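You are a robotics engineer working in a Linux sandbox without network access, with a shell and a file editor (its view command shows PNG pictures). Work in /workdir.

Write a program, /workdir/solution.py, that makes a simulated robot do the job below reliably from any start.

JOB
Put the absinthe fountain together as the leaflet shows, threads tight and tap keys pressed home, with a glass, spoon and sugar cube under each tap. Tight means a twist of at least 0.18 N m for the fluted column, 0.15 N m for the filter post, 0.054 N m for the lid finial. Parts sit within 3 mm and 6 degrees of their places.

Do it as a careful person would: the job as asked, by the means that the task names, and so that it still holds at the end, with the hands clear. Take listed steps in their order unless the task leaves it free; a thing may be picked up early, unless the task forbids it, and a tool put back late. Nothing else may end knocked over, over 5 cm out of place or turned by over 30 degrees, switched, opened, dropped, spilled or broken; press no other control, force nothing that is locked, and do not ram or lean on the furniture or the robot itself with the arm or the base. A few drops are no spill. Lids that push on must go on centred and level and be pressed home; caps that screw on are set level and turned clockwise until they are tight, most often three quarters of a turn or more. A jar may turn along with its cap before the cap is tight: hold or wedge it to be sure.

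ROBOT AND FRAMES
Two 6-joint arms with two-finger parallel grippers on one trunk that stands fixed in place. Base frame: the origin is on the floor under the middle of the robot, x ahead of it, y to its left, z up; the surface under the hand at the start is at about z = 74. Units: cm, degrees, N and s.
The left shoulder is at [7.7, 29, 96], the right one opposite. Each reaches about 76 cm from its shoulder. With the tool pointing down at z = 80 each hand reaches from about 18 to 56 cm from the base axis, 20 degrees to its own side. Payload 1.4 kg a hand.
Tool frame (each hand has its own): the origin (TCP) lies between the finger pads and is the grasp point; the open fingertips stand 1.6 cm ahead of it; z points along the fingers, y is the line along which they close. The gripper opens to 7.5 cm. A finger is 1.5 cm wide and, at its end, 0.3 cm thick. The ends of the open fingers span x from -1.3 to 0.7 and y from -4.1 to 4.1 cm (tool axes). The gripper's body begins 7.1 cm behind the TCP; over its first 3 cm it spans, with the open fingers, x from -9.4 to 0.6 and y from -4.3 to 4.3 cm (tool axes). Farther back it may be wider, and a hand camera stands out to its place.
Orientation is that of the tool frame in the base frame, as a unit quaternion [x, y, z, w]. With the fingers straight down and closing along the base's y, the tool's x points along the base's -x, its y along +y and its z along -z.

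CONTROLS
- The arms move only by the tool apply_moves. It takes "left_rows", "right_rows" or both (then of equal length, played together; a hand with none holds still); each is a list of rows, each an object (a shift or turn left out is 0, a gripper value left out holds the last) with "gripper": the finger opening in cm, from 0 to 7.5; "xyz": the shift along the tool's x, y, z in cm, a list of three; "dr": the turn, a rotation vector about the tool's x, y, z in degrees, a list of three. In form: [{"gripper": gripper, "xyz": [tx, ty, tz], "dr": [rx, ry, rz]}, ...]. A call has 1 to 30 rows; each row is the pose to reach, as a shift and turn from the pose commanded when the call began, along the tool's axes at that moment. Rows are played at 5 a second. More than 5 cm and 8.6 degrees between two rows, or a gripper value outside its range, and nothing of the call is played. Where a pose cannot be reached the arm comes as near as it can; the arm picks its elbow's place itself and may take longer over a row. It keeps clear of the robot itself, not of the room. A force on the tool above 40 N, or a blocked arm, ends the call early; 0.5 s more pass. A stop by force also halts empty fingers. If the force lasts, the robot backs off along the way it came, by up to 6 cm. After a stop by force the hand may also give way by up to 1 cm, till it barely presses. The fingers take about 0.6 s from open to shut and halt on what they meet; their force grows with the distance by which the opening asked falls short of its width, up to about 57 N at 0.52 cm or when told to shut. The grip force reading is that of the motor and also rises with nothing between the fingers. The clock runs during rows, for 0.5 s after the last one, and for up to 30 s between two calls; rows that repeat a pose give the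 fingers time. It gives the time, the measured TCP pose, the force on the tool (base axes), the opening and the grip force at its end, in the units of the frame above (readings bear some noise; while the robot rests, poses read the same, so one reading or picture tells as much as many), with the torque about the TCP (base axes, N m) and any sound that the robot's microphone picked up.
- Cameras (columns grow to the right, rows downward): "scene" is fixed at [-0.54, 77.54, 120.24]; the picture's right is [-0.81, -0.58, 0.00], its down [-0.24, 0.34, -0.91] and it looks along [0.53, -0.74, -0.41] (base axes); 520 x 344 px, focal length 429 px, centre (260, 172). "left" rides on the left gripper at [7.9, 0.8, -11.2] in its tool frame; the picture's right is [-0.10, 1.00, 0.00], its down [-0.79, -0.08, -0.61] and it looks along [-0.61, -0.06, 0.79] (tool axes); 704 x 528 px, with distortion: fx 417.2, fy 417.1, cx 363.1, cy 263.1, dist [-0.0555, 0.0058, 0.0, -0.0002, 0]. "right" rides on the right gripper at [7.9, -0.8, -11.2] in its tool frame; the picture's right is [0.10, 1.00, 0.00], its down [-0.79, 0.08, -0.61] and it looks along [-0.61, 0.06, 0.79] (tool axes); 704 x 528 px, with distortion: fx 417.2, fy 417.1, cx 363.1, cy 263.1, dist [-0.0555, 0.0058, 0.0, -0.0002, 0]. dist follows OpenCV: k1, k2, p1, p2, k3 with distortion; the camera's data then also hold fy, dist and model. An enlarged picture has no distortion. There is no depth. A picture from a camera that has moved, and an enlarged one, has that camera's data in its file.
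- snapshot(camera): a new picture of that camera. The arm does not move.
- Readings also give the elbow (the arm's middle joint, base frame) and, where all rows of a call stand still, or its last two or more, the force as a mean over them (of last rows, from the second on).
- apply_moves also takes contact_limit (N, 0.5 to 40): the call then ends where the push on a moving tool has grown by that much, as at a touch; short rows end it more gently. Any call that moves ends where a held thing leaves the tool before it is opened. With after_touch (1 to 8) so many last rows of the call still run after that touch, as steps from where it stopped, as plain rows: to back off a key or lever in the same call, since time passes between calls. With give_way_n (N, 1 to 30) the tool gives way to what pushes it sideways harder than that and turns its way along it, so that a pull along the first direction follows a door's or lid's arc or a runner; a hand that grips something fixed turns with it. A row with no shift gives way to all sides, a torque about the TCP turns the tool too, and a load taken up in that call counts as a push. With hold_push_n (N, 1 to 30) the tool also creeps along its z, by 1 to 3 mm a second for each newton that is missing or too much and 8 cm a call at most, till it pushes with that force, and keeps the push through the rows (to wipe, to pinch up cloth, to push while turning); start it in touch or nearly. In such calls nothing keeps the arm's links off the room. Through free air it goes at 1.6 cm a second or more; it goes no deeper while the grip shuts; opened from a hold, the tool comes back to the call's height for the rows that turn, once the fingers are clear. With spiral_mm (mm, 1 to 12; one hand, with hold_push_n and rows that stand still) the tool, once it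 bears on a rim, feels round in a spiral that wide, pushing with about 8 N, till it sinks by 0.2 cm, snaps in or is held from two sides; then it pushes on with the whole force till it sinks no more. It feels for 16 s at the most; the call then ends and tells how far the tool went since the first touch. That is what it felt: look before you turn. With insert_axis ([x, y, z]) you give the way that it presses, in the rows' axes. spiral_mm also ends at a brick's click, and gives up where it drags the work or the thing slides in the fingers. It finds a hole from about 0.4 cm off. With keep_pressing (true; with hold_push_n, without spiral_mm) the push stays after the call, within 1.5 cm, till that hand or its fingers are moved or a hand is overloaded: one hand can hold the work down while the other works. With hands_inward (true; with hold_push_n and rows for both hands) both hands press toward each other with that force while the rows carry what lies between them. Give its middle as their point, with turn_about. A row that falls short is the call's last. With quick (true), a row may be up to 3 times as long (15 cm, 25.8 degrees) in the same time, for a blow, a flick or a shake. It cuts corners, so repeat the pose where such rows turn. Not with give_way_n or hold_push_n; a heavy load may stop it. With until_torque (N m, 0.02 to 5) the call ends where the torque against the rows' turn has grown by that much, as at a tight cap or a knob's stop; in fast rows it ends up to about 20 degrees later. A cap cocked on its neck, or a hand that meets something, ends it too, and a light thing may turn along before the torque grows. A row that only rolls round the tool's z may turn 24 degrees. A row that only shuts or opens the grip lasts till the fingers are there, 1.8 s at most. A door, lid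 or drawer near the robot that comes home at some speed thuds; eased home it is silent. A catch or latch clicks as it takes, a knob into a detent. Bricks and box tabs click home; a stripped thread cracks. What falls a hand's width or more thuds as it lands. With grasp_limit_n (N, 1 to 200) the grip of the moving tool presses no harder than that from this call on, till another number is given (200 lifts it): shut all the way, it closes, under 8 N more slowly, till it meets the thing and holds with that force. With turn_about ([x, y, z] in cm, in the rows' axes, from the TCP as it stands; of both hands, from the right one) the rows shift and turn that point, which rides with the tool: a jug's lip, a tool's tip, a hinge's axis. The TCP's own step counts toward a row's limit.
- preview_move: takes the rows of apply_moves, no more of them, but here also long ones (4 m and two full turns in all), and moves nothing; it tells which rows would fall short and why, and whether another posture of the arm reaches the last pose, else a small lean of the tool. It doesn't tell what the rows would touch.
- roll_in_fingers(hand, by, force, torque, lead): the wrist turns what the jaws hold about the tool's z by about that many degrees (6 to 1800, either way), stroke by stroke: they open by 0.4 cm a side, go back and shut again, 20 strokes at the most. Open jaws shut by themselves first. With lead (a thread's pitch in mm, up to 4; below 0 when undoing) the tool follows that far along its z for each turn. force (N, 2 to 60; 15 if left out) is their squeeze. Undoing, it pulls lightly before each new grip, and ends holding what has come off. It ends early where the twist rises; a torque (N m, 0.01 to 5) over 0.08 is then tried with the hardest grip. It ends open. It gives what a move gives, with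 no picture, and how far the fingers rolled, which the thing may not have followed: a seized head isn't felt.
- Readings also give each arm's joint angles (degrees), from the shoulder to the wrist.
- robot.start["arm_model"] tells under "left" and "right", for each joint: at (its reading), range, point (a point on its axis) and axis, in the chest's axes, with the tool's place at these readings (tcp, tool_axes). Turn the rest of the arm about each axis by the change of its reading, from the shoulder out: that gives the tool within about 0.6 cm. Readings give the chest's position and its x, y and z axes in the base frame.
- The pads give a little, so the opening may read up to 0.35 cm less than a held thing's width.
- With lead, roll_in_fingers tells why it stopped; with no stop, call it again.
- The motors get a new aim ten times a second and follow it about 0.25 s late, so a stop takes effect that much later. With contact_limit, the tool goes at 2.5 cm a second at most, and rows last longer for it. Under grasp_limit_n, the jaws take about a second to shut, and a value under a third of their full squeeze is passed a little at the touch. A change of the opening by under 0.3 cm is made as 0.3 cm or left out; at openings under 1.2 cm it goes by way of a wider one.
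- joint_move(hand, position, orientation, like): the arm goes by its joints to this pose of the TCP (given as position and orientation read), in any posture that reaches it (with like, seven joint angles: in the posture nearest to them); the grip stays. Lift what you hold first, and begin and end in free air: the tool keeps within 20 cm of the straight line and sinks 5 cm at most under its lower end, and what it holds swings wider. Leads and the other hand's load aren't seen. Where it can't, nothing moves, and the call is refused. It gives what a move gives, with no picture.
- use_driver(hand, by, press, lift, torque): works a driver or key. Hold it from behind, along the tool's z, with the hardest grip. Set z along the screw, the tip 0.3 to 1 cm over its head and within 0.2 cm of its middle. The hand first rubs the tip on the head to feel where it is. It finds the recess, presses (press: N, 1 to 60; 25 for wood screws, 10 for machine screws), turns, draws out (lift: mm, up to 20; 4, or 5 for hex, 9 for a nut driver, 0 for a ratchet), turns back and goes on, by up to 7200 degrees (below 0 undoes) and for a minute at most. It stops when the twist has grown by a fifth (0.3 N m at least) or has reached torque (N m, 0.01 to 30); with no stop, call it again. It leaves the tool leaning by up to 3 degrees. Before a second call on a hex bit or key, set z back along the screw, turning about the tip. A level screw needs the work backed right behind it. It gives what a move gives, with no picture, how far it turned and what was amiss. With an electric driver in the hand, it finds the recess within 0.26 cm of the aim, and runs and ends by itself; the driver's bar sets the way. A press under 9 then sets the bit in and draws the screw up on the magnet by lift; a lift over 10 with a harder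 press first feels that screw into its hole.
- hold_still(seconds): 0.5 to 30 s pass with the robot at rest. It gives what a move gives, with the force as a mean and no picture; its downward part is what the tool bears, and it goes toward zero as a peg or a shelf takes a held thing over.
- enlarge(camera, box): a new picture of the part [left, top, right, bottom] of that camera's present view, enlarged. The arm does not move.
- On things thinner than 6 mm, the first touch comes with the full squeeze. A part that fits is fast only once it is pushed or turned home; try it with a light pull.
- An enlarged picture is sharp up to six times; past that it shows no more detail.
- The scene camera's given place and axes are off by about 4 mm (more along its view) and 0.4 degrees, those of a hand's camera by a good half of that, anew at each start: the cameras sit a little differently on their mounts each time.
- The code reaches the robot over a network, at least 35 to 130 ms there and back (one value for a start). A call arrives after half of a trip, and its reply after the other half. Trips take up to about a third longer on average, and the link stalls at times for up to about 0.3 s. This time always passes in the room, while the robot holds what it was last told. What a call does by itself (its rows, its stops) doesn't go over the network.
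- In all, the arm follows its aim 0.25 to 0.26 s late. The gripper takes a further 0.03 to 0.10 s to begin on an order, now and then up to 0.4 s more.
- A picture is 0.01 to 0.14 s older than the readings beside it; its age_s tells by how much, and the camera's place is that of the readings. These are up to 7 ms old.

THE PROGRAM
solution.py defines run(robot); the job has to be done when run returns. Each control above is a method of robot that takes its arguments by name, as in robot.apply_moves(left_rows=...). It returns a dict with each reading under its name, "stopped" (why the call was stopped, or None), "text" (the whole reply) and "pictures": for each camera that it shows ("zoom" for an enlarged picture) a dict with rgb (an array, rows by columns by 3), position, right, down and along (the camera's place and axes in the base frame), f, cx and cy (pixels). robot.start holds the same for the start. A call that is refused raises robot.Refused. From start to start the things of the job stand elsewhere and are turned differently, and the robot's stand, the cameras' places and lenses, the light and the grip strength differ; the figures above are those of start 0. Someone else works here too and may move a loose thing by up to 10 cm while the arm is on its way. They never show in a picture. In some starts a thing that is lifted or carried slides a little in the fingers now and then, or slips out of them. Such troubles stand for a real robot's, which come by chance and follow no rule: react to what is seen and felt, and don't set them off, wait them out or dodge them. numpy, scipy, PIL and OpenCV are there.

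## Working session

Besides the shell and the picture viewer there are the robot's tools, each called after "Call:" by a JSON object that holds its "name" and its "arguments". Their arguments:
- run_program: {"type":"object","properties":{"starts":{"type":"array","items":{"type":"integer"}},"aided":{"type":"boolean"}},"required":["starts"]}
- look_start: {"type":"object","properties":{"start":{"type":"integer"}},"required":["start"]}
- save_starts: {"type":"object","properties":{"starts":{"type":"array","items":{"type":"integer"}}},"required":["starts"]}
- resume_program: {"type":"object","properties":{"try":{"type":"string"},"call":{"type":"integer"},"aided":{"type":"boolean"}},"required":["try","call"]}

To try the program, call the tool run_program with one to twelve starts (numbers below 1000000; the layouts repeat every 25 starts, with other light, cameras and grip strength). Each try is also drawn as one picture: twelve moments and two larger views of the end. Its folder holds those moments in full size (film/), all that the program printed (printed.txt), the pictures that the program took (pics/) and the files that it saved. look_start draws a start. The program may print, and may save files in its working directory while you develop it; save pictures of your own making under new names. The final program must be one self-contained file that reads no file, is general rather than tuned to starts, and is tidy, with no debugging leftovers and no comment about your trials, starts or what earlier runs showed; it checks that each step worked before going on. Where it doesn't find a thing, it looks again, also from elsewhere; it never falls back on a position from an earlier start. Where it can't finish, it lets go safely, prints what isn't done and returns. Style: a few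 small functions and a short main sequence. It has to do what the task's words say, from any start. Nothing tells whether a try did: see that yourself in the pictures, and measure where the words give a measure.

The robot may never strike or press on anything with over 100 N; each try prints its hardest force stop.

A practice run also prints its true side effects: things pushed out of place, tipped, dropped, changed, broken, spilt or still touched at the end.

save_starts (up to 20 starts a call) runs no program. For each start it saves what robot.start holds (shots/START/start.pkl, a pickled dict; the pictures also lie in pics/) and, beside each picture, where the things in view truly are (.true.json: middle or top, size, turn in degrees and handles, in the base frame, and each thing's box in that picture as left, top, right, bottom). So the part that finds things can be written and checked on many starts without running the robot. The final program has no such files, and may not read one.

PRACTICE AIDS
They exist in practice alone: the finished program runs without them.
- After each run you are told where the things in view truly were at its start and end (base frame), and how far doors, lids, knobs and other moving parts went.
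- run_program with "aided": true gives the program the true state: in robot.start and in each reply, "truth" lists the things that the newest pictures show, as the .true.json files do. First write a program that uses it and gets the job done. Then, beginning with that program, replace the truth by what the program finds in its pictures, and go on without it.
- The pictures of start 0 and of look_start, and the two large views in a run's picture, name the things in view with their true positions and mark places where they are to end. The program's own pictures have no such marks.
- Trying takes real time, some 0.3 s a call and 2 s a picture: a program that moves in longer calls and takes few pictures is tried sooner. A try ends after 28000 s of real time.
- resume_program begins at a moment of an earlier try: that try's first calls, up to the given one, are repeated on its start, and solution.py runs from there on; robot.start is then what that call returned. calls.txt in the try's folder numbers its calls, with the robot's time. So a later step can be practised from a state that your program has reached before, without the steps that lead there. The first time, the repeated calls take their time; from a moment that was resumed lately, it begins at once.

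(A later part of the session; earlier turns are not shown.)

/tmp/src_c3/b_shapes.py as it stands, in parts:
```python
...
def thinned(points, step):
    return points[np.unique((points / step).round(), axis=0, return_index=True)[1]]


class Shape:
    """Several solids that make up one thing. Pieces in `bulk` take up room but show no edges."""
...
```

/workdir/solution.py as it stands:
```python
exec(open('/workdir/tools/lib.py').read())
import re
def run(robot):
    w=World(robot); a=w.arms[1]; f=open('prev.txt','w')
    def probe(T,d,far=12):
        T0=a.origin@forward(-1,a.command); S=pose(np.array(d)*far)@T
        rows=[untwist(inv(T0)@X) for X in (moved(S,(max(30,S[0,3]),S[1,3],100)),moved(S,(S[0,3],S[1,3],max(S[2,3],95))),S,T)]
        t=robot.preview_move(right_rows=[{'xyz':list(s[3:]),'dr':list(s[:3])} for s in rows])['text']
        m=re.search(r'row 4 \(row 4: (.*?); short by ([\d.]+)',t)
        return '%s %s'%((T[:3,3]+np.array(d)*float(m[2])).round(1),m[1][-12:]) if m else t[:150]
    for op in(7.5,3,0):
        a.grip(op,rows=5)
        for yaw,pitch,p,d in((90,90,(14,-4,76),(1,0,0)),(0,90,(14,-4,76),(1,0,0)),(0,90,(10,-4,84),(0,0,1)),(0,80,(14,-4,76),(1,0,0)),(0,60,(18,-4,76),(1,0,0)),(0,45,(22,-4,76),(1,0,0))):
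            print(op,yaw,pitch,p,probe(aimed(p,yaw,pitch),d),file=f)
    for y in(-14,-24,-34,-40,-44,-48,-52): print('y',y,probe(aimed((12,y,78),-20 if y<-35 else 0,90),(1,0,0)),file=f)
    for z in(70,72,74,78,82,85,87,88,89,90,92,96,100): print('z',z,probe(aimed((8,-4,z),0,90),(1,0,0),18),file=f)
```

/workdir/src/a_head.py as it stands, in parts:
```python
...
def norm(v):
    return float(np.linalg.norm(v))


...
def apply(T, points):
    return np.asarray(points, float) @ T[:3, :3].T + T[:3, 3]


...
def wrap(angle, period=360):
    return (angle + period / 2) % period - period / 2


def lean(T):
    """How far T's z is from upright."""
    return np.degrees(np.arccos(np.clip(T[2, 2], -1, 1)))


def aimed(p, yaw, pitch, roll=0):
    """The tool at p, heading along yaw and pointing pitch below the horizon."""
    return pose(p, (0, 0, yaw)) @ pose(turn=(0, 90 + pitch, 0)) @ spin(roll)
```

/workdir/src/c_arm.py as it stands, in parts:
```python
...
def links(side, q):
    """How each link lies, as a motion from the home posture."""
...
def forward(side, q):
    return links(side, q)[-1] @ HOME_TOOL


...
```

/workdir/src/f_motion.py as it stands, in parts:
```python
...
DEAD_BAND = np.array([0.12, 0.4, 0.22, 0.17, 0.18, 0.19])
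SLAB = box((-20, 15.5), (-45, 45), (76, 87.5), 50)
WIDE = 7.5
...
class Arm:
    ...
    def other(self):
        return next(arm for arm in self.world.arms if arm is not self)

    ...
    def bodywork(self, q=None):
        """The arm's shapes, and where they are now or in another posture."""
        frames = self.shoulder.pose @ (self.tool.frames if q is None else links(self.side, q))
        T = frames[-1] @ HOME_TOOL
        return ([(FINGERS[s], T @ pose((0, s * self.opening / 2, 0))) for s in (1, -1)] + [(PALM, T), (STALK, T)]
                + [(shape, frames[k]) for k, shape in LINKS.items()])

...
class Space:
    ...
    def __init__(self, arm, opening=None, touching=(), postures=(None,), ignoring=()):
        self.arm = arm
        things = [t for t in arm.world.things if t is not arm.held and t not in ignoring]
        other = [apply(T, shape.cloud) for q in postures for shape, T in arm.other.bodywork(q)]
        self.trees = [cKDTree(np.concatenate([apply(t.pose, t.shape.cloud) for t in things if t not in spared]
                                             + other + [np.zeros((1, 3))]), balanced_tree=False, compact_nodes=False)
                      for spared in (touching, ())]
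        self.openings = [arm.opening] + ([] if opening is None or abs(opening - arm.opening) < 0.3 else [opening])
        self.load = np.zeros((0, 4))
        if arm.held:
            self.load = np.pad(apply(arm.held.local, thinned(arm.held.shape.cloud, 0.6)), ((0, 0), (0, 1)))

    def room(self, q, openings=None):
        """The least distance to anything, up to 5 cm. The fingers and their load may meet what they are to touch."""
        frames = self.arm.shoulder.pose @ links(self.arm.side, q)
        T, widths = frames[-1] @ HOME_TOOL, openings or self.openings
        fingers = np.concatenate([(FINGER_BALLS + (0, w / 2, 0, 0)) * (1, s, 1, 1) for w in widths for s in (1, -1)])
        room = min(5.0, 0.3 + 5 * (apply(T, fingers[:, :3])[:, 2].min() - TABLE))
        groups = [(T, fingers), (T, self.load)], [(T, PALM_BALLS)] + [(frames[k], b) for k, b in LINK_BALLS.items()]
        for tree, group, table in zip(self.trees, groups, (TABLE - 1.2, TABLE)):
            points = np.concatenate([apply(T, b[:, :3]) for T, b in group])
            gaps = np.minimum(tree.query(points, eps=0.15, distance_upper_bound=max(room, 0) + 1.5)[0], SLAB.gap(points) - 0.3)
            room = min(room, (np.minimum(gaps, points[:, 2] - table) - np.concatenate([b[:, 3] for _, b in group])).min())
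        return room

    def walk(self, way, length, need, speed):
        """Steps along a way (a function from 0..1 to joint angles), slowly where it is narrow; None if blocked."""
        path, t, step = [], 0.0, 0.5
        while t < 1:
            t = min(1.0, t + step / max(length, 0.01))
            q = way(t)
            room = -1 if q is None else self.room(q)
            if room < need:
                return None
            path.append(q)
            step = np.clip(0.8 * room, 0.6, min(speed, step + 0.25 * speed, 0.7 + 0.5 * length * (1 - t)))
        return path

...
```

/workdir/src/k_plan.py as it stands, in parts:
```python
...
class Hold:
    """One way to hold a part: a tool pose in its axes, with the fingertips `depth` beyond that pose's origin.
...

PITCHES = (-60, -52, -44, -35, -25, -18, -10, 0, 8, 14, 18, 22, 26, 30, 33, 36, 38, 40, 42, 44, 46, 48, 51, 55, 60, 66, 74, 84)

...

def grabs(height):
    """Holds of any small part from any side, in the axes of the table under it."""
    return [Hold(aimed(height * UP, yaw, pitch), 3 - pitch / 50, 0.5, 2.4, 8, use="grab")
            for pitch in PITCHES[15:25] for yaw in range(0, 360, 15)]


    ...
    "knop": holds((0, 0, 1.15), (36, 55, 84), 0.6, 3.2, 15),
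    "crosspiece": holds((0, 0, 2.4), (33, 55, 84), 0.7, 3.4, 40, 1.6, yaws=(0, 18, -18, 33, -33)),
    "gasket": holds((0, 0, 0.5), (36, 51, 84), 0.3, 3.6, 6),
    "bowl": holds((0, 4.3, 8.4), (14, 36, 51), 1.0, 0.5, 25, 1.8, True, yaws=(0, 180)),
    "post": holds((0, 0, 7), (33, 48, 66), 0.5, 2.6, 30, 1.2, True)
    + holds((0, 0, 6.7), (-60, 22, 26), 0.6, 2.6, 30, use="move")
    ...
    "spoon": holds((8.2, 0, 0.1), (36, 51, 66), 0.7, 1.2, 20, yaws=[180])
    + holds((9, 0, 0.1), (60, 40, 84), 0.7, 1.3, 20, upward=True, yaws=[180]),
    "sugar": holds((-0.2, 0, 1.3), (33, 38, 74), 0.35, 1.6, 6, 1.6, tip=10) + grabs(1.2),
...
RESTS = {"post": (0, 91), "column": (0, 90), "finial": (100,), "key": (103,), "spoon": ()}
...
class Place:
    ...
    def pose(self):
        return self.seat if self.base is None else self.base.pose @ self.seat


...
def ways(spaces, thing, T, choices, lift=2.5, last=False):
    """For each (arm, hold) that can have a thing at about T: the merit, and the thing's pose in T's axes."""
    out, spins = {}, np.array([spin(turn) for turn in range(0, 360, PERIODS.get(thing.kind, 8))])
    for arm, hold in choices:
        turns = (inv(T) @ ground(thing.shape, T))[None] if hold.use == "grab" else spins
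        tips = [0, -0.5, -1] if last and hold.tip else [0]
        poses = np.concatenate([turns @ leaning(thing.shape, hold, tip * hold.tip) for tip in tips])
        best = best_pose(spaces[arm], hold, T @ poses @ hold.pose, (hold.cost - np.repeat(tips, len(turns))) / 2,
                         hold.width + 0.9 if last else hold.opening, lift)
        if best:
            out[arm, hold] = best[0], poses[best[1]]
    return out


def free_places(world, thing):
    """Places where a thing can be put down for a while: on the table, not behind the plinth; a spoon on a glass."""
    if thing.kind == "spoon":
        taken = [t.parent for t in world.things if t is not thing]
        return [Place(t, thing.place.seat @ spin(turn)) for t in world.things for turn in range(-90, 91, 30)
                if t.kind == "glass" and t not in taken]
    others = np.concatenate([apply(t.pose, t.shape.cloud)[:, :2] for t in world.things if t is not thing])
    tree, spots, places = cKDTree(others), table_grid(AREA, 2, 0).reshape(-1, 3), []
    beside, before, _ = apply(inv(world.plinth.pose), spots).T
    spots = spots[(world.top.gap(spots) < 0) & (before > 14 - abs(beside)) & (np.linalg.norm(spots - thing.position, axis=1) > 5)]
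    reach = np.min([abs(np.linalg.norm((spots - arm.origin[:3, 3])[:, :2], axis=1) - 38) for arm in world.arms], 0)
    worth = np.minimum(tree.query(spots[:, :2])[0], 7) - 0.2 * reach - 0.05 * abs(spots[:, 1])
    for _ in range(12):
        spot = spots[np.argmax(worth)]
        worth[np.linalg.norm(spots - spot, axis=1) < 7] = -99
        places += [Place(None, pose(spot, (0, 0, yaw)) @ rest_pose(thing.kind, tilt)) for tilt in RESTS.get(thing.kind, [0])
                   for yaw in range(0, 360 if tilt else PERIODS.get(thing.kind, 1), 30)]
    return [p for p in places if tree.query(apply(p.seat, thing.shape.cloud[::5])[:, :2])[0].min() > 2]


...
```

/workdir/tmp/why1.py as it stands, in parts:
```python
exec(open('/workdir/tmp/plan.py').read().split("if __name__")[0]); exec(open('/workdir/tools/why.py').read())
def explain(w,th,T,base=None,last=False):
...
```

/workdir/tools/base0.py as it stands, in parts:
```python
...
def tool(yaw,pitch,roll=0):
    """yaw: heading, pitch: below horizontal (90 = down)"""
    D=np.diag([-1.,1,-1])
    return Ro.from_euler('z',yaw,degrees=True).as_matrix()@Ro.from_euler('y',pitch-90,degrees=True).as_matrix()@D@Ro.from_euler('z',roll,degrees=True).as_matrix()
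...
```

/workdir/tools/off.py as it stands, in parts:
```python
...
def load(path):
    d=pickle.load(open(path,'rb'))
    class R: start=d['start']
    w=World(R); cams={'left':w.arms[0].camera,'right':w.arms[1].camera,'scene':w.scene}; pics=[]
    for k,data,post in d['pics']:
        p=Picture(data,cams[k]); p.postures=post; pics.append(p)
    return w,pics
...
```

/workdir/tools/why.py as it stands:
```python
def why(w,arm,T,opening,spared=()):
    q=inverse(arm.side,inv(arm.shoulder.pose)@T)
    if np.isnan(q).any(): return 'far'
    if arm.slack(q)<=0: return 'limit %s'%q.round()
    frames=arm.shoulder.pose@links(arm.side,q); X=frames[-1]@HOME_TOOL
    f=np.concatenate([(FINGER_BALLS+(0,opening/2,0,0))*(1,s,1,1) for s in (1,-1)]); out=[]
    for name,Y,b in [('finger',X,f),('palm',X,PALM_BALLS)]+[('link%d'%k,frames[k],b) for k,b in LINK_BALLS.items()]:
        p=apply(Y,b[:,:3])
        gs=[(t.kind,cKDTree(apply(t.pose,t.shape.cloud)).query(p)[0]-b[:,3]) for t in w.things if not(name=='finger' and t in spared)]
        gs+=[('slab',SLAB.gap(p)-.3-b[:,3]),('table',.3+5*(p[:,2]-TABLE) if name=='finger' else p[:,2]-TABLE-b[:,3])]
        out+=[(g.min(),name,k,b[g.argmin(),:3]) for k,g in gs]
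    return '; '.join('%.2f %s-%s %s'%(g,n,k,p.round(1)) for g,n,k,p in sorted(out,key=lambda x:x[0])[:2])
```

```bash
cd /workdir; cat runs/018_start4/prev.txt; python3 -c "
import cv2,numpy as np
im=cv2.imread('runs/017_start4/pics/031_zoom.png'); cv2.imwrite('tmp/a.png',np.clip((im/255.)**.55*280,0,255).astype('uint8'))"
```

```text
7.5 90 90 (14, -4, 76) [22.9 -4.  76. ] robot's body
7.5 0 90 (14, -4, 76) [17.1 -4.  76. ] robot's body
7.5 0 90 (10, -4, 84) [10.  -4.  87.5] robot's body
7.5 0 80 (14, -4, 76) right hand would fall short: row 3, 4 (row 3: the arm would meet the robot's body; short by 1.2 cm and 0.0 degrees; no clear posture reaches the last 
7.5 0 60 (18, -4, 76) right hand would fall short: row 3, 4 (row 3: the arm would meet the robot's body; short by 5.1 cm and 0.0 degrees; no clear posture reaches the last 
7.5 0 45 (22, -4, 76) [32. -4. 76.] robot's body
3 90 90 (14, -4, 76) [20.9 -4.  76. ] robot's body
3 0 90 (14, -4, 76) [17.1 -4.  76. ] robot's body
3 0 90 (10, -4, 84) [10.  -4.  87.5] robot's body
3 0 80 (14, -4, 76) right hand would fall short: row 3, 4 (row 3: the arm would meet the robot's body; short by 1.2 cm and 0.0 degrees; no clear posture reaches the last 
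3 0 60 (18, -4, 76) right hand would fall short: row 3, 4 (row 3: the arm would meet the robot's body; short by 5.1 cm and 0.0 degrees; no clear posture reaches the last 
3 0 45 (22, -4, 76) [32. -4. 76.] robot's body
0 90 90 (14, -4, 76) [20.9 -4.  76. ] robot's body
0 0 90 (14, -4, 76) [17.1 -4.  76. ] robot's body
0 0 90 (10, -4, 84) [10.  -4.  87.5] robot's body
0 0 80 (14, -4, 76) right hand would fall short: row 3, 4 (row 3: the arm would meet the robot's body; short by 1.2 cm and 0.0 degrees; no clear posture reaches the last 
0 0 60 (18, -4, 76) right hand would fall short: row 3, 4 (row 3: the arm would meet the robot's body; short by 5.1 cm and 0.0 degrees; no clear posture reaches the last 
0 0 45 (22, -4, 76) [32. -4. 76.] robot's body
y -14 [ 17.1 -14.   78. ] robot's body
y -24 [ 18.9 -24.   78. ] robot's body
y -34 [ 19.2 -34.   78. ] robot's body
y -40 [ 17.9 -40.   78. ] robot's body
y -44 [ 16.8 -44.   78. ] robot's body
y -48 every row is in reach
y -52 every row is in reach
z 70 right hand would fall short: row 3, 4 (row 3: the arm would meet the robot's body; short by 4.2 cm and 0.0 degrees; no clear posture reaches the last 
z 72 right hand would fall short: row 3, 4 (row 3: the arm would meet the robot's body; short by 2.3 cm and 0.0 degrees; no clear posture reaches the last 
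z 74 [25.9 -4.  74. ] robot's body
z 78 [17.1 -4.  78. ] robot's body
z 82 [17. -4. 82.] robot's body
z 85 [17. -4. 85.] robot's body
z 87 [17.1 -4.  87. ] robot's body
z 88 every row is in reach
z 89 every row is in reach
z 90 every row is in reach
z 92 every row is in reach
z 96 every row is in reach
z 100 every row is in reach
```

View /workdir/tmp/a.png

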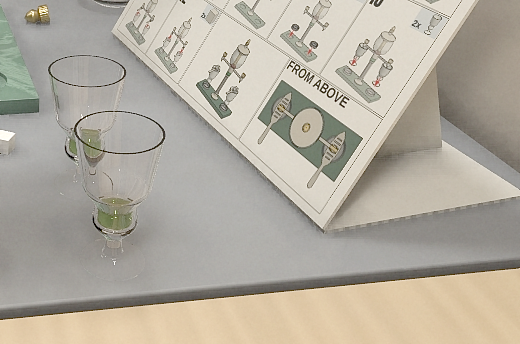

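```bash
cd /workdir; export OMP_NUM_THREADS=1 OPENBLAS_NUM_THREADS=1
python3 - <<'E'
s=open('src/f_motion.py').read()
s=s.replace('SLAB = box((-20, 15.5), (-45, 45), (76, 87.5), 50)','SLAB = box((-20, 16), (-45, 45), (70, 85.6), 50)\nMOUNT = Shape(bulk=[rod((0, 0, -10), (0, 0, 4), 4.6)], step=1.5)')
a=s.index('        other = [apply(T, shape.cloud) for q in postures'); b=s.index('    def walk(')
s=s[:a]+'''        other = [apply(T, shape.cloud) for q in postures for shape, T in arm.other.bodywork(q)]
        other += [apply(a.shoulder.pose, MOUNT.cloud) for a in arm.world.arms]
        self.trees = [cKDTree(np.concatenate([apply(t.pose, t.shape.cloud) for t in things if t not in spared] + other),
                              balanced_tree=False, compact_nodes=False) for spared in (touching, ())]
        self.openings = [arm.opening] + ([] if opening is None or abs(opening - arm.opening) < 0.3 else [opening])
        self.load = np.zeros((0, 4))
        if arm.held:
            self.load = np.pad(apply(arm.held.local, thinned(arm.held.shape.cloud, 0.6)), ((0, 0), (0, 1)))

    def room(self, q, openings=None):
        """The least distance to anything, up to 5 cm. The fingers and their load may meet what they are to touch."""
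        arm = self.arm
        frames = arm.shoulder.pose @ links(arm.side, q)
        T, widths = frames[-1] @ HOME_TOOL, openings or self.openings
        if arm.held and arm.held.kind == "glass" and lean(T @ arm.held.local) > 25:
            return -1
        fingers = np.concatenate([(FINGER_BALLS + (0, w / 2, 0, 0)) * (1, s, 1, 1) for w in widths for s in (1, -1)])
        room = min(5.0, 0.3 + 5 * (apply(T, fingers[:, :3])[:, 2].min() - TABLE))
        if T[0, 3] < 38 and T[2, 3] < 100:  # the robot guards its own stand by the readings
            hand, read = np.r_[fingers, PALM_BALLS], arm.origin @ forward(arm.side, q - arm.tool.offsets)
            room = min(room, (SLAB.gap(apply(read, hand[:, :3])) - hand[:, 3]).min())
        groups = [(T, fingers), (T, self.load)], [(T, PALM_BALLS)] + [(frames[k], b) for k, b in LINK_BALLS.items()]
        for tree, group, table in zip(self.trees, groups, (TABLE - 1.2, TABLE)):
            points = np.concatenate([apply(T, b[:, :3]) for T, b in group])
            gaps = np.minimum(tree.query(points, eps=0.15, distance_upper_bound=max(room, 0) + 1)[0], SLAB.gap(points) + 0.5)
            room = min(room, (np.minimum(gaps, points[:, 2] - table) - np.concatenate([b[:, 3] for _, b in group])).min())
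        return room

'''+s[b:]
open('src/f_motion.py','w').write(s)
s=open('src/k_plan.py').read()
a=s.index('PITCHES = '); b=s.index('def grabs')
s=s[:a]+'''PITCHES = (-60, -52, -44, -35, -25, -18, -10, 0, 8, 14, 18, 22, 26, 30, 33, 36, 38, 40, 42, 44, 46, 48, 51, 55, 60, 66, 74, 84,
           96, 108, 118)


def holds(point, pitches, *details, yaws=(0,), leans=(0,), roll=0, **more):
    """Holds of a part at one point; pitches gives the least, the best and the greatest, leans turn round its x."""
    low, best, high = pitches
    return [Hold(pose(point, (aside, 0, 0)) @ aimed((0, 0, 0), yaw, pitch, roll),
                 abs(pitch - best) / 50 + abs(wrap(yaw, 90)) / 80 + abs(aside) / 15, *details, **more)
            for pitch in PITCHES if low <= pitch <= high for yaw in yaws for aside in leans]


'''+s[b:]
s=s.replace('''0.7, 3.4, 40, 1.6, yaws=(0, 18, -18, 33, -33)),''','''0.7, 3.4, 40, 1.6, yaws=(0, 18, -18, 33, -33))
    + holds((3.4, 0, 2.2), (60, 74, 96), 0.7, 0.7, 50, 1.3, yaws=[180], leans=(20, -20, 38, -38), use="move"),''')
s=s.replace('''    + holds((9, 0, 0.1), (60, 40, 84), 0.7, 1.3, 20, upward=True, yaws=[180]),''','''    + holds((9, 0, 0.1), (60, 40, 84), 0.7, 1.3, 20, upward=True, yaws=[180], leans=(0, 12, -12, 20, -20))
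    + holds((8.2, 0, 0.1), (96, 96, 118), 0.7, 1.2, 20, upward=True, leans=(0, 12, -12, 20, -20), use="move"),''')
s=s.replace('"post": holds((0, 0, 7), (33, 48, 66), 0.5, 2.6, 30, 1.2, True)','"post": holds((0, 0, 7), (44, 51, 66), 0.5, 2.6, 30, 1.2, True) + holds((0, 0, 7.5), (36, 55, 46), 0.35, 2.6, 30, 1.0, True)')
s=s.replace('''    spots = spots[(world.top.gap(spots) < 0) & (before > 14 - abs(beside)) & (np.linalg.norm(spots - thing.position, axis=1) > 5)]
    reach = np.min([abs(np.linalg.norm((spots - arm.origin[:3, 3])[:, :2], axis=1) - 38) for arm in world.arms], 0)
    worth = np.minimum(tree.query(spots[:, :2])[0], 7) - 0.2 * reach - 0.05 * abs(spots[:, 1])
    for _ in range(12):
        spot = spots[np.argmax(worth)]
        worth[np.linalg.norm(spots - spot, axis=1) < 7] = -99
''','''    spots = spots[(world.top.gap(spots) < 0) & (before > 4 - abs(beside)) & (np.linalg.norm(spots - thing.position, axis=1) > 5)]
    reach = np.min([abs(np.linalg.norm((spots - arm.origin[:3, 3])[:, :2], axis=1) - 42) for arm in world.arms], 0)
    worth = np.minimum(tree.query(spots[:, :2])[0], 6) - 0.15 * reach - 0.05 * abs(spots[:, 1])
    for _ in range(14 if thing.kind in RESTS else 24):
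        spot = spots[np.argmax(worth)]
        worth[np.linalg.norm(spots - spot, axis=1) < 6] = -99
''')
open('src/k_plan.py','w').write(s)
s=open('tools/why.py').read().replace("SLAB.gap(p)-.3-b[:,3]","SLAB.gap(p)-b[:,3]"); open('tools/why.py','w').write(s)
E
(timeout 570 python3 tmp/plan.py 1 3 4 6 8 > tmp/p1.txt 2>&1 & timeout 570 python3 tmp/plan.py 11 13 14 16 19 > tmp/p2.txt 2>&1; wait); cat tmp/p1.txt tmp/p2.txt
```

```text
1 24s EARLY | 3s 6post:l8>r36 9key:rG>r-0 10key:lG>r14 15spoo:r72>r51 16spoo:r72>r51 18suga:r40/-3
3 31s EARLY | 3s 6post:l-0>l36/-2 9key:lG>r-0 10key:lG>l-10 15spoo:r84>r60 16spoo:r70/-3 17suga:r40/-2 18suga:r40/-2
4 37s EARLY column:NONE post:l22> | 12s 1colu:NONE 3cros:r65>r55 8fini:lG>l-0 9key:lG>l-0 10key:lG>l18/-2 15spoo:r69>l51 16spoo:r70/-2 17suga:l40/-2
6 52s EARLY crosspiece:l49/-6> | 5s 6post:l-10>l36/-2 8fini:lG>l-0 9key:lG>l-0 10key:lG>l18/-3 15spoo:r68>l51 16spoo:r84>r60 17suga:r60>r40 18suga:r40/-2
8 13s EARLY key:NONE | 3s 2knop:NONE 3cros:NONE 6post:NONE 7lid:l33/-2 9key:NONE 10key:lG>r-0 18suga:r60>r40
11 25s EARLY sugar:r40> | 7s 6post:l36>r40 8fini:r-10 9key:lG>l-0 10key:r-10>l-10 15spoo:r74>r48 16spoo:r70/-3
13 35s EARLY | 3s 6post:r22>r46 8fini:rG>r-0 9key:rG>l-0 10key:lG>r8 15spoo:r72>l51 16spoo:r70/-3 18suga:l40>r40
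14 37s EARLY | 3s 6post:l22>l60 8fini:r-10 9key:lG>l14 10key:lG>l-0 15spoo:NONE 17suga:rG>l40 18suga:r42/-3
16 48s EARLY knop:r44> | 9s 3cros:l65>l55 6post:l-0>l36/-2 8fini:r-10 9key:lG>l8 10key:rG>r-0 11sauc:r40/-3 15spoo:r84>r51 16spoo:r70/-2 17suga:r38/-3 18suga:r44/-3
19 50s EARLY post:r-0> | 16s 6post:r22>r60 8fini:rG>l-0 9key:r-10>l-0 10key:rG>r8 15spoo:r84>r60 16spoo:r70/-3
```

```bash
cd /workdir; export OMP_NUM_THREADS=1 OPENBLAS_NUM_THREADS=1; python3 - <<'E'
s=open('src/k_plan.py').read()
s=s.replace('''        turns = (inv(T) @''','''        if thing.kind == "post" and hold.use == "fit" and lean(T) > 30:
            continue  # too short a grip to lift it level
        turns = (inv(T) @''')
open('src/k_plan.py','w').write(s)
E
python3 tmp/why1.py 4:1s 14:15s 14:15e 8:2e 8:3e 8:6e
```

```text
4:1s column [17.98 32.32 75.94] -84
    left fit k0 pitch 60 head -36 slack 15 room -0.06 -0.06 finger-slab [ 0.8 -2.7  1. ]; 0.11 palm-column [-3.9 -0.3 -6.2]
    left fit k1 pitch 60 head -20 slack 12 room -0.07 2.94 finger-slab [0.8 2.6 1.6]; 3.99 palm-column [-3.9 -0.3 -6.2]
14:15s spoon [ 19.58 -19.94  75.51] -96
    right fit k2 pitch 69 head 158 slack 24 room 0.38 0.38 palm-slab [ 1.   4.3 -6.2]; 0.49 finger-slab [ 0.8  4.  -5.3]
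    right fit k2 pitch 65 head 135 slack 23 room 0.12 0.12 palm-slab [ 1.   4.3 -6.2]; 0.27 finger-slab [ 0.8  4.  -5.3]
14:15e spoon [ 19.58 -19.94  75.51] -96
    left fit k0 pitch 54 head -36 slack 29 room 3.86 3.86 finger-key [-9.3 -1.8 -5.5]; 4.38 palm-slab [  8.7   2.  -10.2]
    left fit k0 pitch 58 head -25 slack 32 room 3.73 3.73 finger-key [-9.3 -1.3 -5.4]; 3.78 palm-bowl [-9.4 -4.3 -6.2]
8:2e knop [ 36.5  -14.57  74.  ] 0
    left fit k0 pitch 36 head -15 slack 1 room 3.21 3.10 palm-column [-3.9 -0.3 -6.2]; 9.77 finger-plinth [ 0.8 -2.1  1.6]
    left fit k0 pitch 36 head -31 slack 6 room 3.20 3.10 palm-column [-3.9 -0.3 -6.2]; 9.78 finger-plinth [ 0.8 -2.1  1.6]
8:3e crosspiece [38.13  0.51 74.02] 90
    left fit k0 pitch 33 head -34 slack 14 room 1.66 1.66 finger-knop [ 0.8 -2.2  1.6]; 4.81 palm-column [-2.1  0.8 -6.2]
8:6e post [56.38 16.4  75.14] 159
```

```bash
cd /workdir; ls runs/014_start0 runs/015_start0 | head -40; cat runs/014_start0/solution.py 2>/dev/null; grep -v "  see" runs/014_start0/log.txt | head -40 | cut -c1-200
```

```text
runs/014_start0:
calls.txt
ck_first_114.pkl
ck_screwed_178.pkl
film
film.png
log.txt
ov
pics
printed.txt
solution.py

runs/015_start0:
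calls.txt
film
film.png
log.txt
pics
printed.txt
solution.py
exec(open('/workdir/tools/dev.py').read())
def wrench(arm):
    r=DEV['last']; return 'F%s T%s'%(np.array(r[arm.name+'_ft_force']),np.array(r[arm.name+'_torque']))
@guard
def run(w):
    pl=get(w,'plinth'); col=get(w,'column'); arm=w.arms[0]; grip=inv(col.local); seat=w.seat
    sp=Space(arm,touching=[col]); sp.load=sp.load[:0]
    ok=[a for a in range(-120,121,5) if (q:=arm.solve(pl.pose@seat@spin(a)@grip)) is not None and sp.room(q,[3.6])>.4]
    print(ok)
    h=.5; a0=0; lo,hi=max(min(ok),-40),min(max(ok),45)
    arc=lambda a,b:[arm.solve(pl.pose@rise(h)@seat@spin(x)@grip) for x in np.r_[np.linspace(a,b,int(abs(a-b)/6)+2),b]]
    tot=0
    for i in range(22):
        arm.held=None
        arm.follow(arc(a0,lo),1.5,0,True,grasp_limit_n=8 if i else 30); tot+=a0-lo
        T=arm.tool.pose; a=heading((inv(pl.pose@seat)@T@inv(grip))[:,0])
        s='%d tot %d end %.1f lag %s w %.2f %s'%(i,tot,a-lo,arm.solve(pl.pose@rise(h)@seat@spin(lo)@grip)-arm.tool.angles,arm.opening,wrench(arm))
        p=arc(lo,hi); arm.follow(p,0,3.8,True); arm.trim(p[-1]); a0=hi
        col.put(pl,rise(h)@seat,[.5,.5,0,.05,.05,.1])
        w.look([arm.other.camera],[pl,col],apply(pl.pose,np.r_[circle(2,5.8),circle(2,2.8)]))
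        log(s,'h %.3f'%(col.local[2,3]-3.8)); h=float(np.clip(col.local[2,3]-3.8,0,.5))
        if i==0: mark(w,'first')
    mark(w,'screwed')
[113] 0 tot 40 end -0.2 lag [-0.19 -0.04  0.34 -0.24  0.06 -0.02] w 2.73 F[ 8.1 -2.3  2.1] T[-0.03  0.18  0.05] h 0.504
[114] CHECKPOINT first
[117] 1 tot 125 end -0.1 lag [-0.18 -0.26  0.12 -0.04 -0.34  0.08] w 2.77 F[-4.9 -0.1 -0.4] T[-0.06 -0.04  0.05] h 0.449
[120] 2 tot 210 end -0.1 lag [-0.14 -0.24  0.07 -0.15 -0.23  0.17] w 2.77 F[-3.6  0.6  0.8] T[ 0.   -0.16  0.08] h 0.425
[123] 3 tot 295 end 0.3 lag [-0.16 -0.09  0.01 -0.29 -0.62 -0.13] w 2.77 F[-8.8  1.2  1. ] T[ 0.04 -0.11  0.15] h 0.407
[126] 4 tot 380 end 0.0 lag [-0.18 -0.19  0.08 -0.27 -0.32 -0.02] w 2.77 F[-4.   2.3  0.3] T[-0.03 -0.08  0.08] h 0.417
[129] 5 tot 465 end 0.3 lag [-0.19 -0.18  0.08 -0.14 -0.41 -0.32] w 2.77 F[-6.6  1.4  0.1] T[-0.04 -0.13  0.08] h 0.380
[132] 6 tot 550 end 0.0 lag [-0.31 -0.2   0.12 -0.38 -0.43 -0.13] w 2.77 F[-12.3   2.6   0.3] T[-0.06 -0.1   0.06] h 0.327
[135] 7 tot 635 end -0.1 lag [-0.37 -0.03 -0.09  0.02 -0.41 -0.03] w 2.77 F[-12.1   2.4   0.9] T[-0.04 -0.08  0.07] h 0.283
[138] 8 tot 720 end 0.1 lag [-0.22  0.1  -0.03 -0.36 -0.53 -0.02] w 2.73 F[-4.1  1.5  1.5] T[-0.03 -0.09  0.02] h 0.299
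[141] 9 tot 805 end 0.1 lag [-0.13  0.13 -0.26 -0.05 -0.41 -0.03] w 2.73 F[-2.8  0.1  1.4] T[ 0.01 -0.05  0.03] h 0.279
[144] 10 tot 890 end 0.2 lag [-0.2  -0.02  0.02 -0.22 -0.44 -0.21] w 2.77 F[-3.1  0.7  1. ] T[ 0.02 -0.03  0.02] h 0.241
[147] 11 tot 975 end 0.3 lag [-0.32 -0.16  0.19 -0.37 -0.81 -0.23] w 2.77 F[-4.7  1.2  0.1] T[ 0.04 -0.11  0.09] h 0.187
[150] 12 tot 1060 end 0.2 lag [-0.31 -0.24  0.5  -0.83 -0.73 -0.22] w 2.73 F[-12.5   2.6   0.1] T[-0.01 -0.18  0.09] h 0.029
[153] 13 tot 1145 end 0.3 lag [-0.22  0.12 -0.   -0.26 -0.51 -0.32] w 2.77 F[-1.5  0.6  1. ] T[0.02 0.08 0.06] h 0.129
[156] 14 tot 1230 end 0.0 lag [-0.24 -0.06 -0.21 -0.05 -0.61  0.08] w 2.77 F[-4.   0.1  0.3] T[-0.02 -0.07  0.03] h 0.108
[159] 15 tot 1315 end 0.5 lag [-0.26  0.27 -0.65  0.57 -0.72 -0.51] w 2.77 F[-1.3 -0.3  1.1] T[-0.01  0.06  0.05] h 0.092
[162] 16 tot 1400 end 0.3 lag [-0.22  0.04 -0.2   0.06 -0.61 -0.32] w 2.73 F[-3.8  0.2  1.6] T[-0.04 -0.09  0.03] h 0.212
[165] 17 tot 1485 end 0.0 lag [-0.24 -0.39 -0.14  0.02 -0.52 -0.02] w 2.77 F[-11.    2.3   0.4] T[-0.09 -0.15 -0.01] h 0.205
[168] 18 tot 1570 end 0.4 lag [-0.16 -0.42  0.21 -0.38 -0.71 -0.22] w 2.77 F[-12.5   2.3   0.8] T[ 0.01 -0.17  0.18] h 0.189
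[171] 19 tot 1655 end 0.6 lag [-0.19 -0.07 -0.5   0.57 -0.63 -0.71] w 2.77 F[-3.2  0.5  0.9] T[ 0.   -0.07  0.09] h 0.186
[174] 20 tot 1740 end 0.3 lag [-0.26 -0.43  0.15 -0.21 -0.71 -0.21] w 2.77 F[-7.3  1.   0.5] T[-0.01 -0.11  0.1 ] h 0.188
[177] 21 tot 1825 end 0.6 lag [-0.31 -0.16 -0.28  0.49 -0.83 -0.71] w 2.77 F[-3.8 -0.2  0.2] T[-0.04  0.01  0.13] h 0.188
[178] CHECKPOINT screwed
```

```bash
cd /workdir; export OMP_NUM_THREADS=1 OPENBLAS_NUM_THREADS=1; cat > tmp/t1.py <<'E'
exec(open('/workdir/tools/lib.py').read())
S=[0,1,2,3,4,5,6,7,8,34,10,11,12,13,14,15,16,42,18,19]
for kind in('key','finial','post'):
    r=[]
    for s in S:
        for k,T in pickle.load(open(f'tmp/det{s}.pkl','rb')):
            if k==kind: r.append((lean(T),apply(T,SHAPES[k].cloud)[:,2].min()-74,np.degrees(np.arcsin(T[2,0])),apply(T,SHAPES[k].middle)[2]-74))
    r=np.array(r); print(kind,'median',np.median(r,0),'mad',1.5*np.median(abs(r-np.median(r,0)),0),'min',r.min(0),'max',r.max(0))
E
python3 tmp/t1.py; python3 -c "
import cv2,numpy as np
ims=[cv2.imread(f'tmp/det{s}.png') for s in (2,7,14)]
print(ims[0].shape); cv2.imwrite('tmp/a.png',np.vstack(ims))"
```

```text
key median [103.96  -0.17   0.     0.63] mad [7.36 0.2  4.32 0.16] min [ 85.52  -1.22 -12.43  -0.08] max [122.05   0.26  12.56   0.93]
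finial median [96.98 -0.25  0.03  0.84] mad [2.51 0.08 1.12 0.07] min [90.09 -0.46 -1.68  0.61] max [103.45   0.     2.5    1.06]
post median [88.71 -0.04  0.03  1.24] mad [1.4  0.06 0.06 0.1 ] min [80.98 -0.73 -0.11  0.82] max [101.2    0.08   0.38   2.01]
(268, 1206, 3)
```

View /workdir/tmp/a.png

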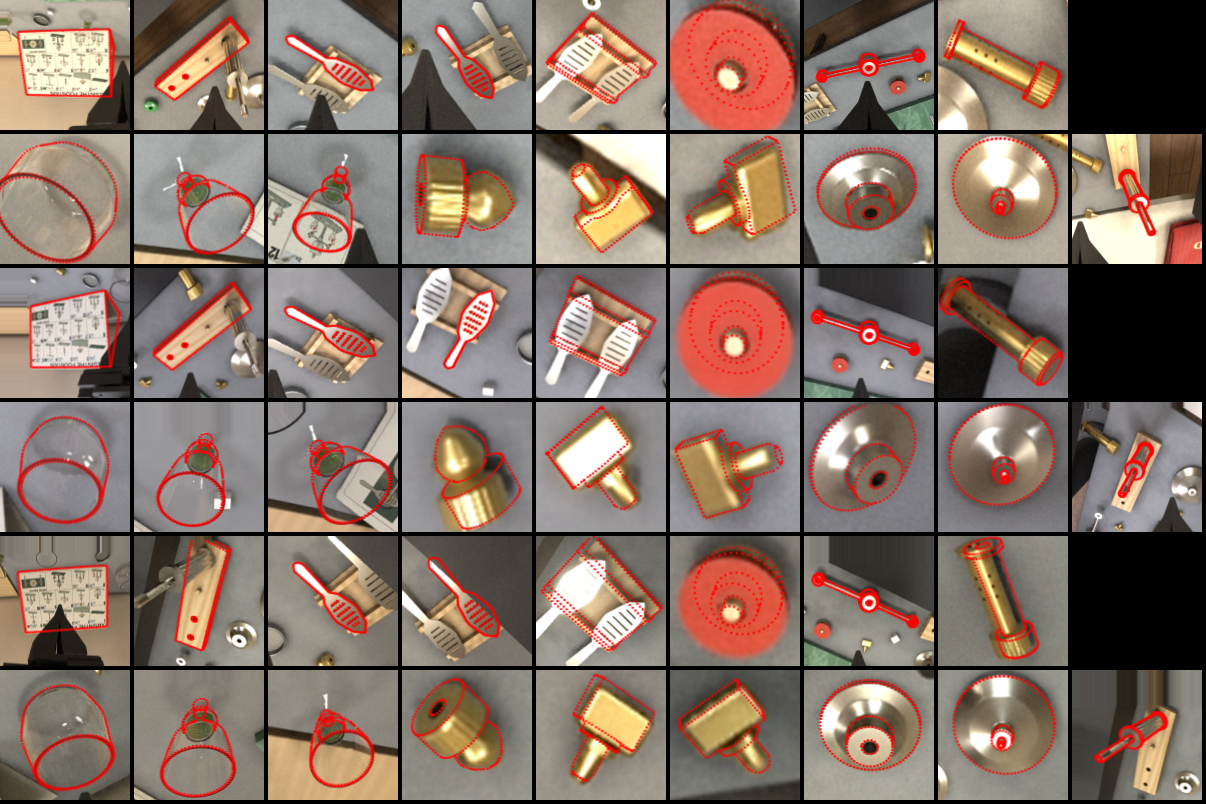

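```bash
cd /workdir; grep -v "  see" runs/012_start0/log.txt | tail -22 | cut -c1-170; grep -v "  see" runs/013_start0/log.txt | tail -12 | cut -c1-170; cat runs/013_start0/solution.py
```

```text
[53] slide left miss [-0.04  0.05  0.  ] 0.1deg (1.0,) F[-0.9  1.3  1.3]
[54] grip left (0, 25) -> 2.54 22.4N
[55] slide left miss [-0.47  0.25 -0.52] 1.3deg (0.5,) F[-0.2  0.1 -3. ]
[57] travel left to [52.36  8.11 82.87] miss [-0.6   0.09 -0.64] 1.5deg
[60] slide left miss [-0.11  0.23 -0.29] 0.8deg (1.0,) F[ 0.2 -0.4 -0.5]
[61] slide left miss [-0.09  0.1  -0.21] 0.4deg (1.0,) F[ 2.8 -1.1 -0.9]
[62] slide left miss [-0.09  0.09 -0.2 ] 0.4deg (1.0,) F[ 1.  -0.7 -1.8]
[63] slide left miss [-0.05 -0.01 -0.14] 0.3deg (1.0,) F[ 1.4  0.1 -1.4]
[64] slide left miss [-0.05 -0.03 -0.13] 0.2deg (1.0,) F[ 3.  -2.  -1.1]
[67] slide left miss [-0.04 -0.03 -0.07] 0.2deg (1.0,) F[-2.9  1.1 -0.8]
[70] slide left miss [-0.04  0.06 -0.14] 0.1deg (1.0,) F[ 1.7 -1.2 -2.1]
[71] slide left miss [-0.03  0.04 -0.14] 0.1deg (1.0,) F[-7.1  2.1 -2.2]
[72] slide left miss [-0.01  0.03 -0.03] 0.0deg (1.0,) F[ 2.2 -0.2 -2.5]
[74] align [ 0.02  0.    0.   -0.02  0.01 -0.04]
[75] slide left miss [-0.12  0.06 -0.34] 0.3deg (0.25, 1.5) F[ 0.5 -1.4 -0.7]
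[75] lower to 2.50 got 2.16 lateral [-0.13  0.07]
[76] slide left miss [-0.13  0.11 -0.08] 0.4deg (0.4, 3) F[-5.3  1.9  4.6]
[76] lower to 0.00 got -0.08 lateral [-0.15  0.13]
[78] grip left (3.6,) -> 3.63 0.1N
[79] slide left miss [ 0.73 -0.28  0.74] 1.8deg (0.7,) F[ 2.1 -0.2  0.4]
[81] release score 0.62
[82] CHECKPOINT foot
[96] slide left miss [-0.06 -0.01 -0.02] 0.2deg (1.0,) F[-2.3  1.6 -2.7]
[97] slide left miss [ 0.08 -0.06  0.07] 0.4deg (1.0,) F[ 0.7 -0.5 -0.3]
[100] slide left miss [0.03 0.01 0.07] 0.2deg (1.0,) F[-1.5  0.  -2.2]
[102] align [-0.04 -0.   -0.16 -0.04  0.01  0.07]
[103] CHECKPOINT above
[104] slide left miss [0.06 0.03 0.02] 0.1deg (0.25, 0) F[ 0.6  0.  -0.4]
[104] lower to 0.80 got 0.82 lateral [-0.04  0.01]
[106] slide left miss [0.07 0.   0.22] 0.2deg (0.25, 1) F[ 1.1 -0.1  2.1]
[106] lower to 0.40 got 0.62 lateral [-0.06  0.07]
[108] slide left miss [-0.02 -0.01  0.08] 0.2deg (0.25, 4) F[-1.   0.2  3.3]
[108] lower to 0.40 got 0.48 lateral [ 0.03 -0.03]
[110] CHECKPOINT on
exec(open('/workdir/tools/dev.py').read())
@guard
def run(w):
    pl=get(w,'plinth'); col=get(w,'column'); seat=rise(3.8); entry=1.2
    _, arm, grip, turn = plan_carry(w, col, pl.pose @ seat, entry + 1, pl)
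    seat = seat @ spin(turn); goal = pl.pose @ seat
    watch(w, arm, goal[:3, 3] + entry * UP, [rise(entry) @ goal @ grip, goal @ grip, col.pose @ grip])
    pick(w, arm, col, grip)
    arm.travel(pl.pose @ rise(entry + 1) @ seat @ inv(col.local))
    col.loosen([2, 2, 2, 0.15, 0.05, 0.15])
    align(w, arm, pl, seat, entry + 0.35, 0.08)
    w.seat=seat
    mark(w,'above')
    for h,push in((.8,0),(.4,1),(.4,4)):
        print(h,push,lower(arm, pl, seat, h, push))
        w.look([arm.other.camera],[pl,col],goal[:3,3]+np.r_[circle(2,2),circle(2,-1)])
    mark(w,'on')
```

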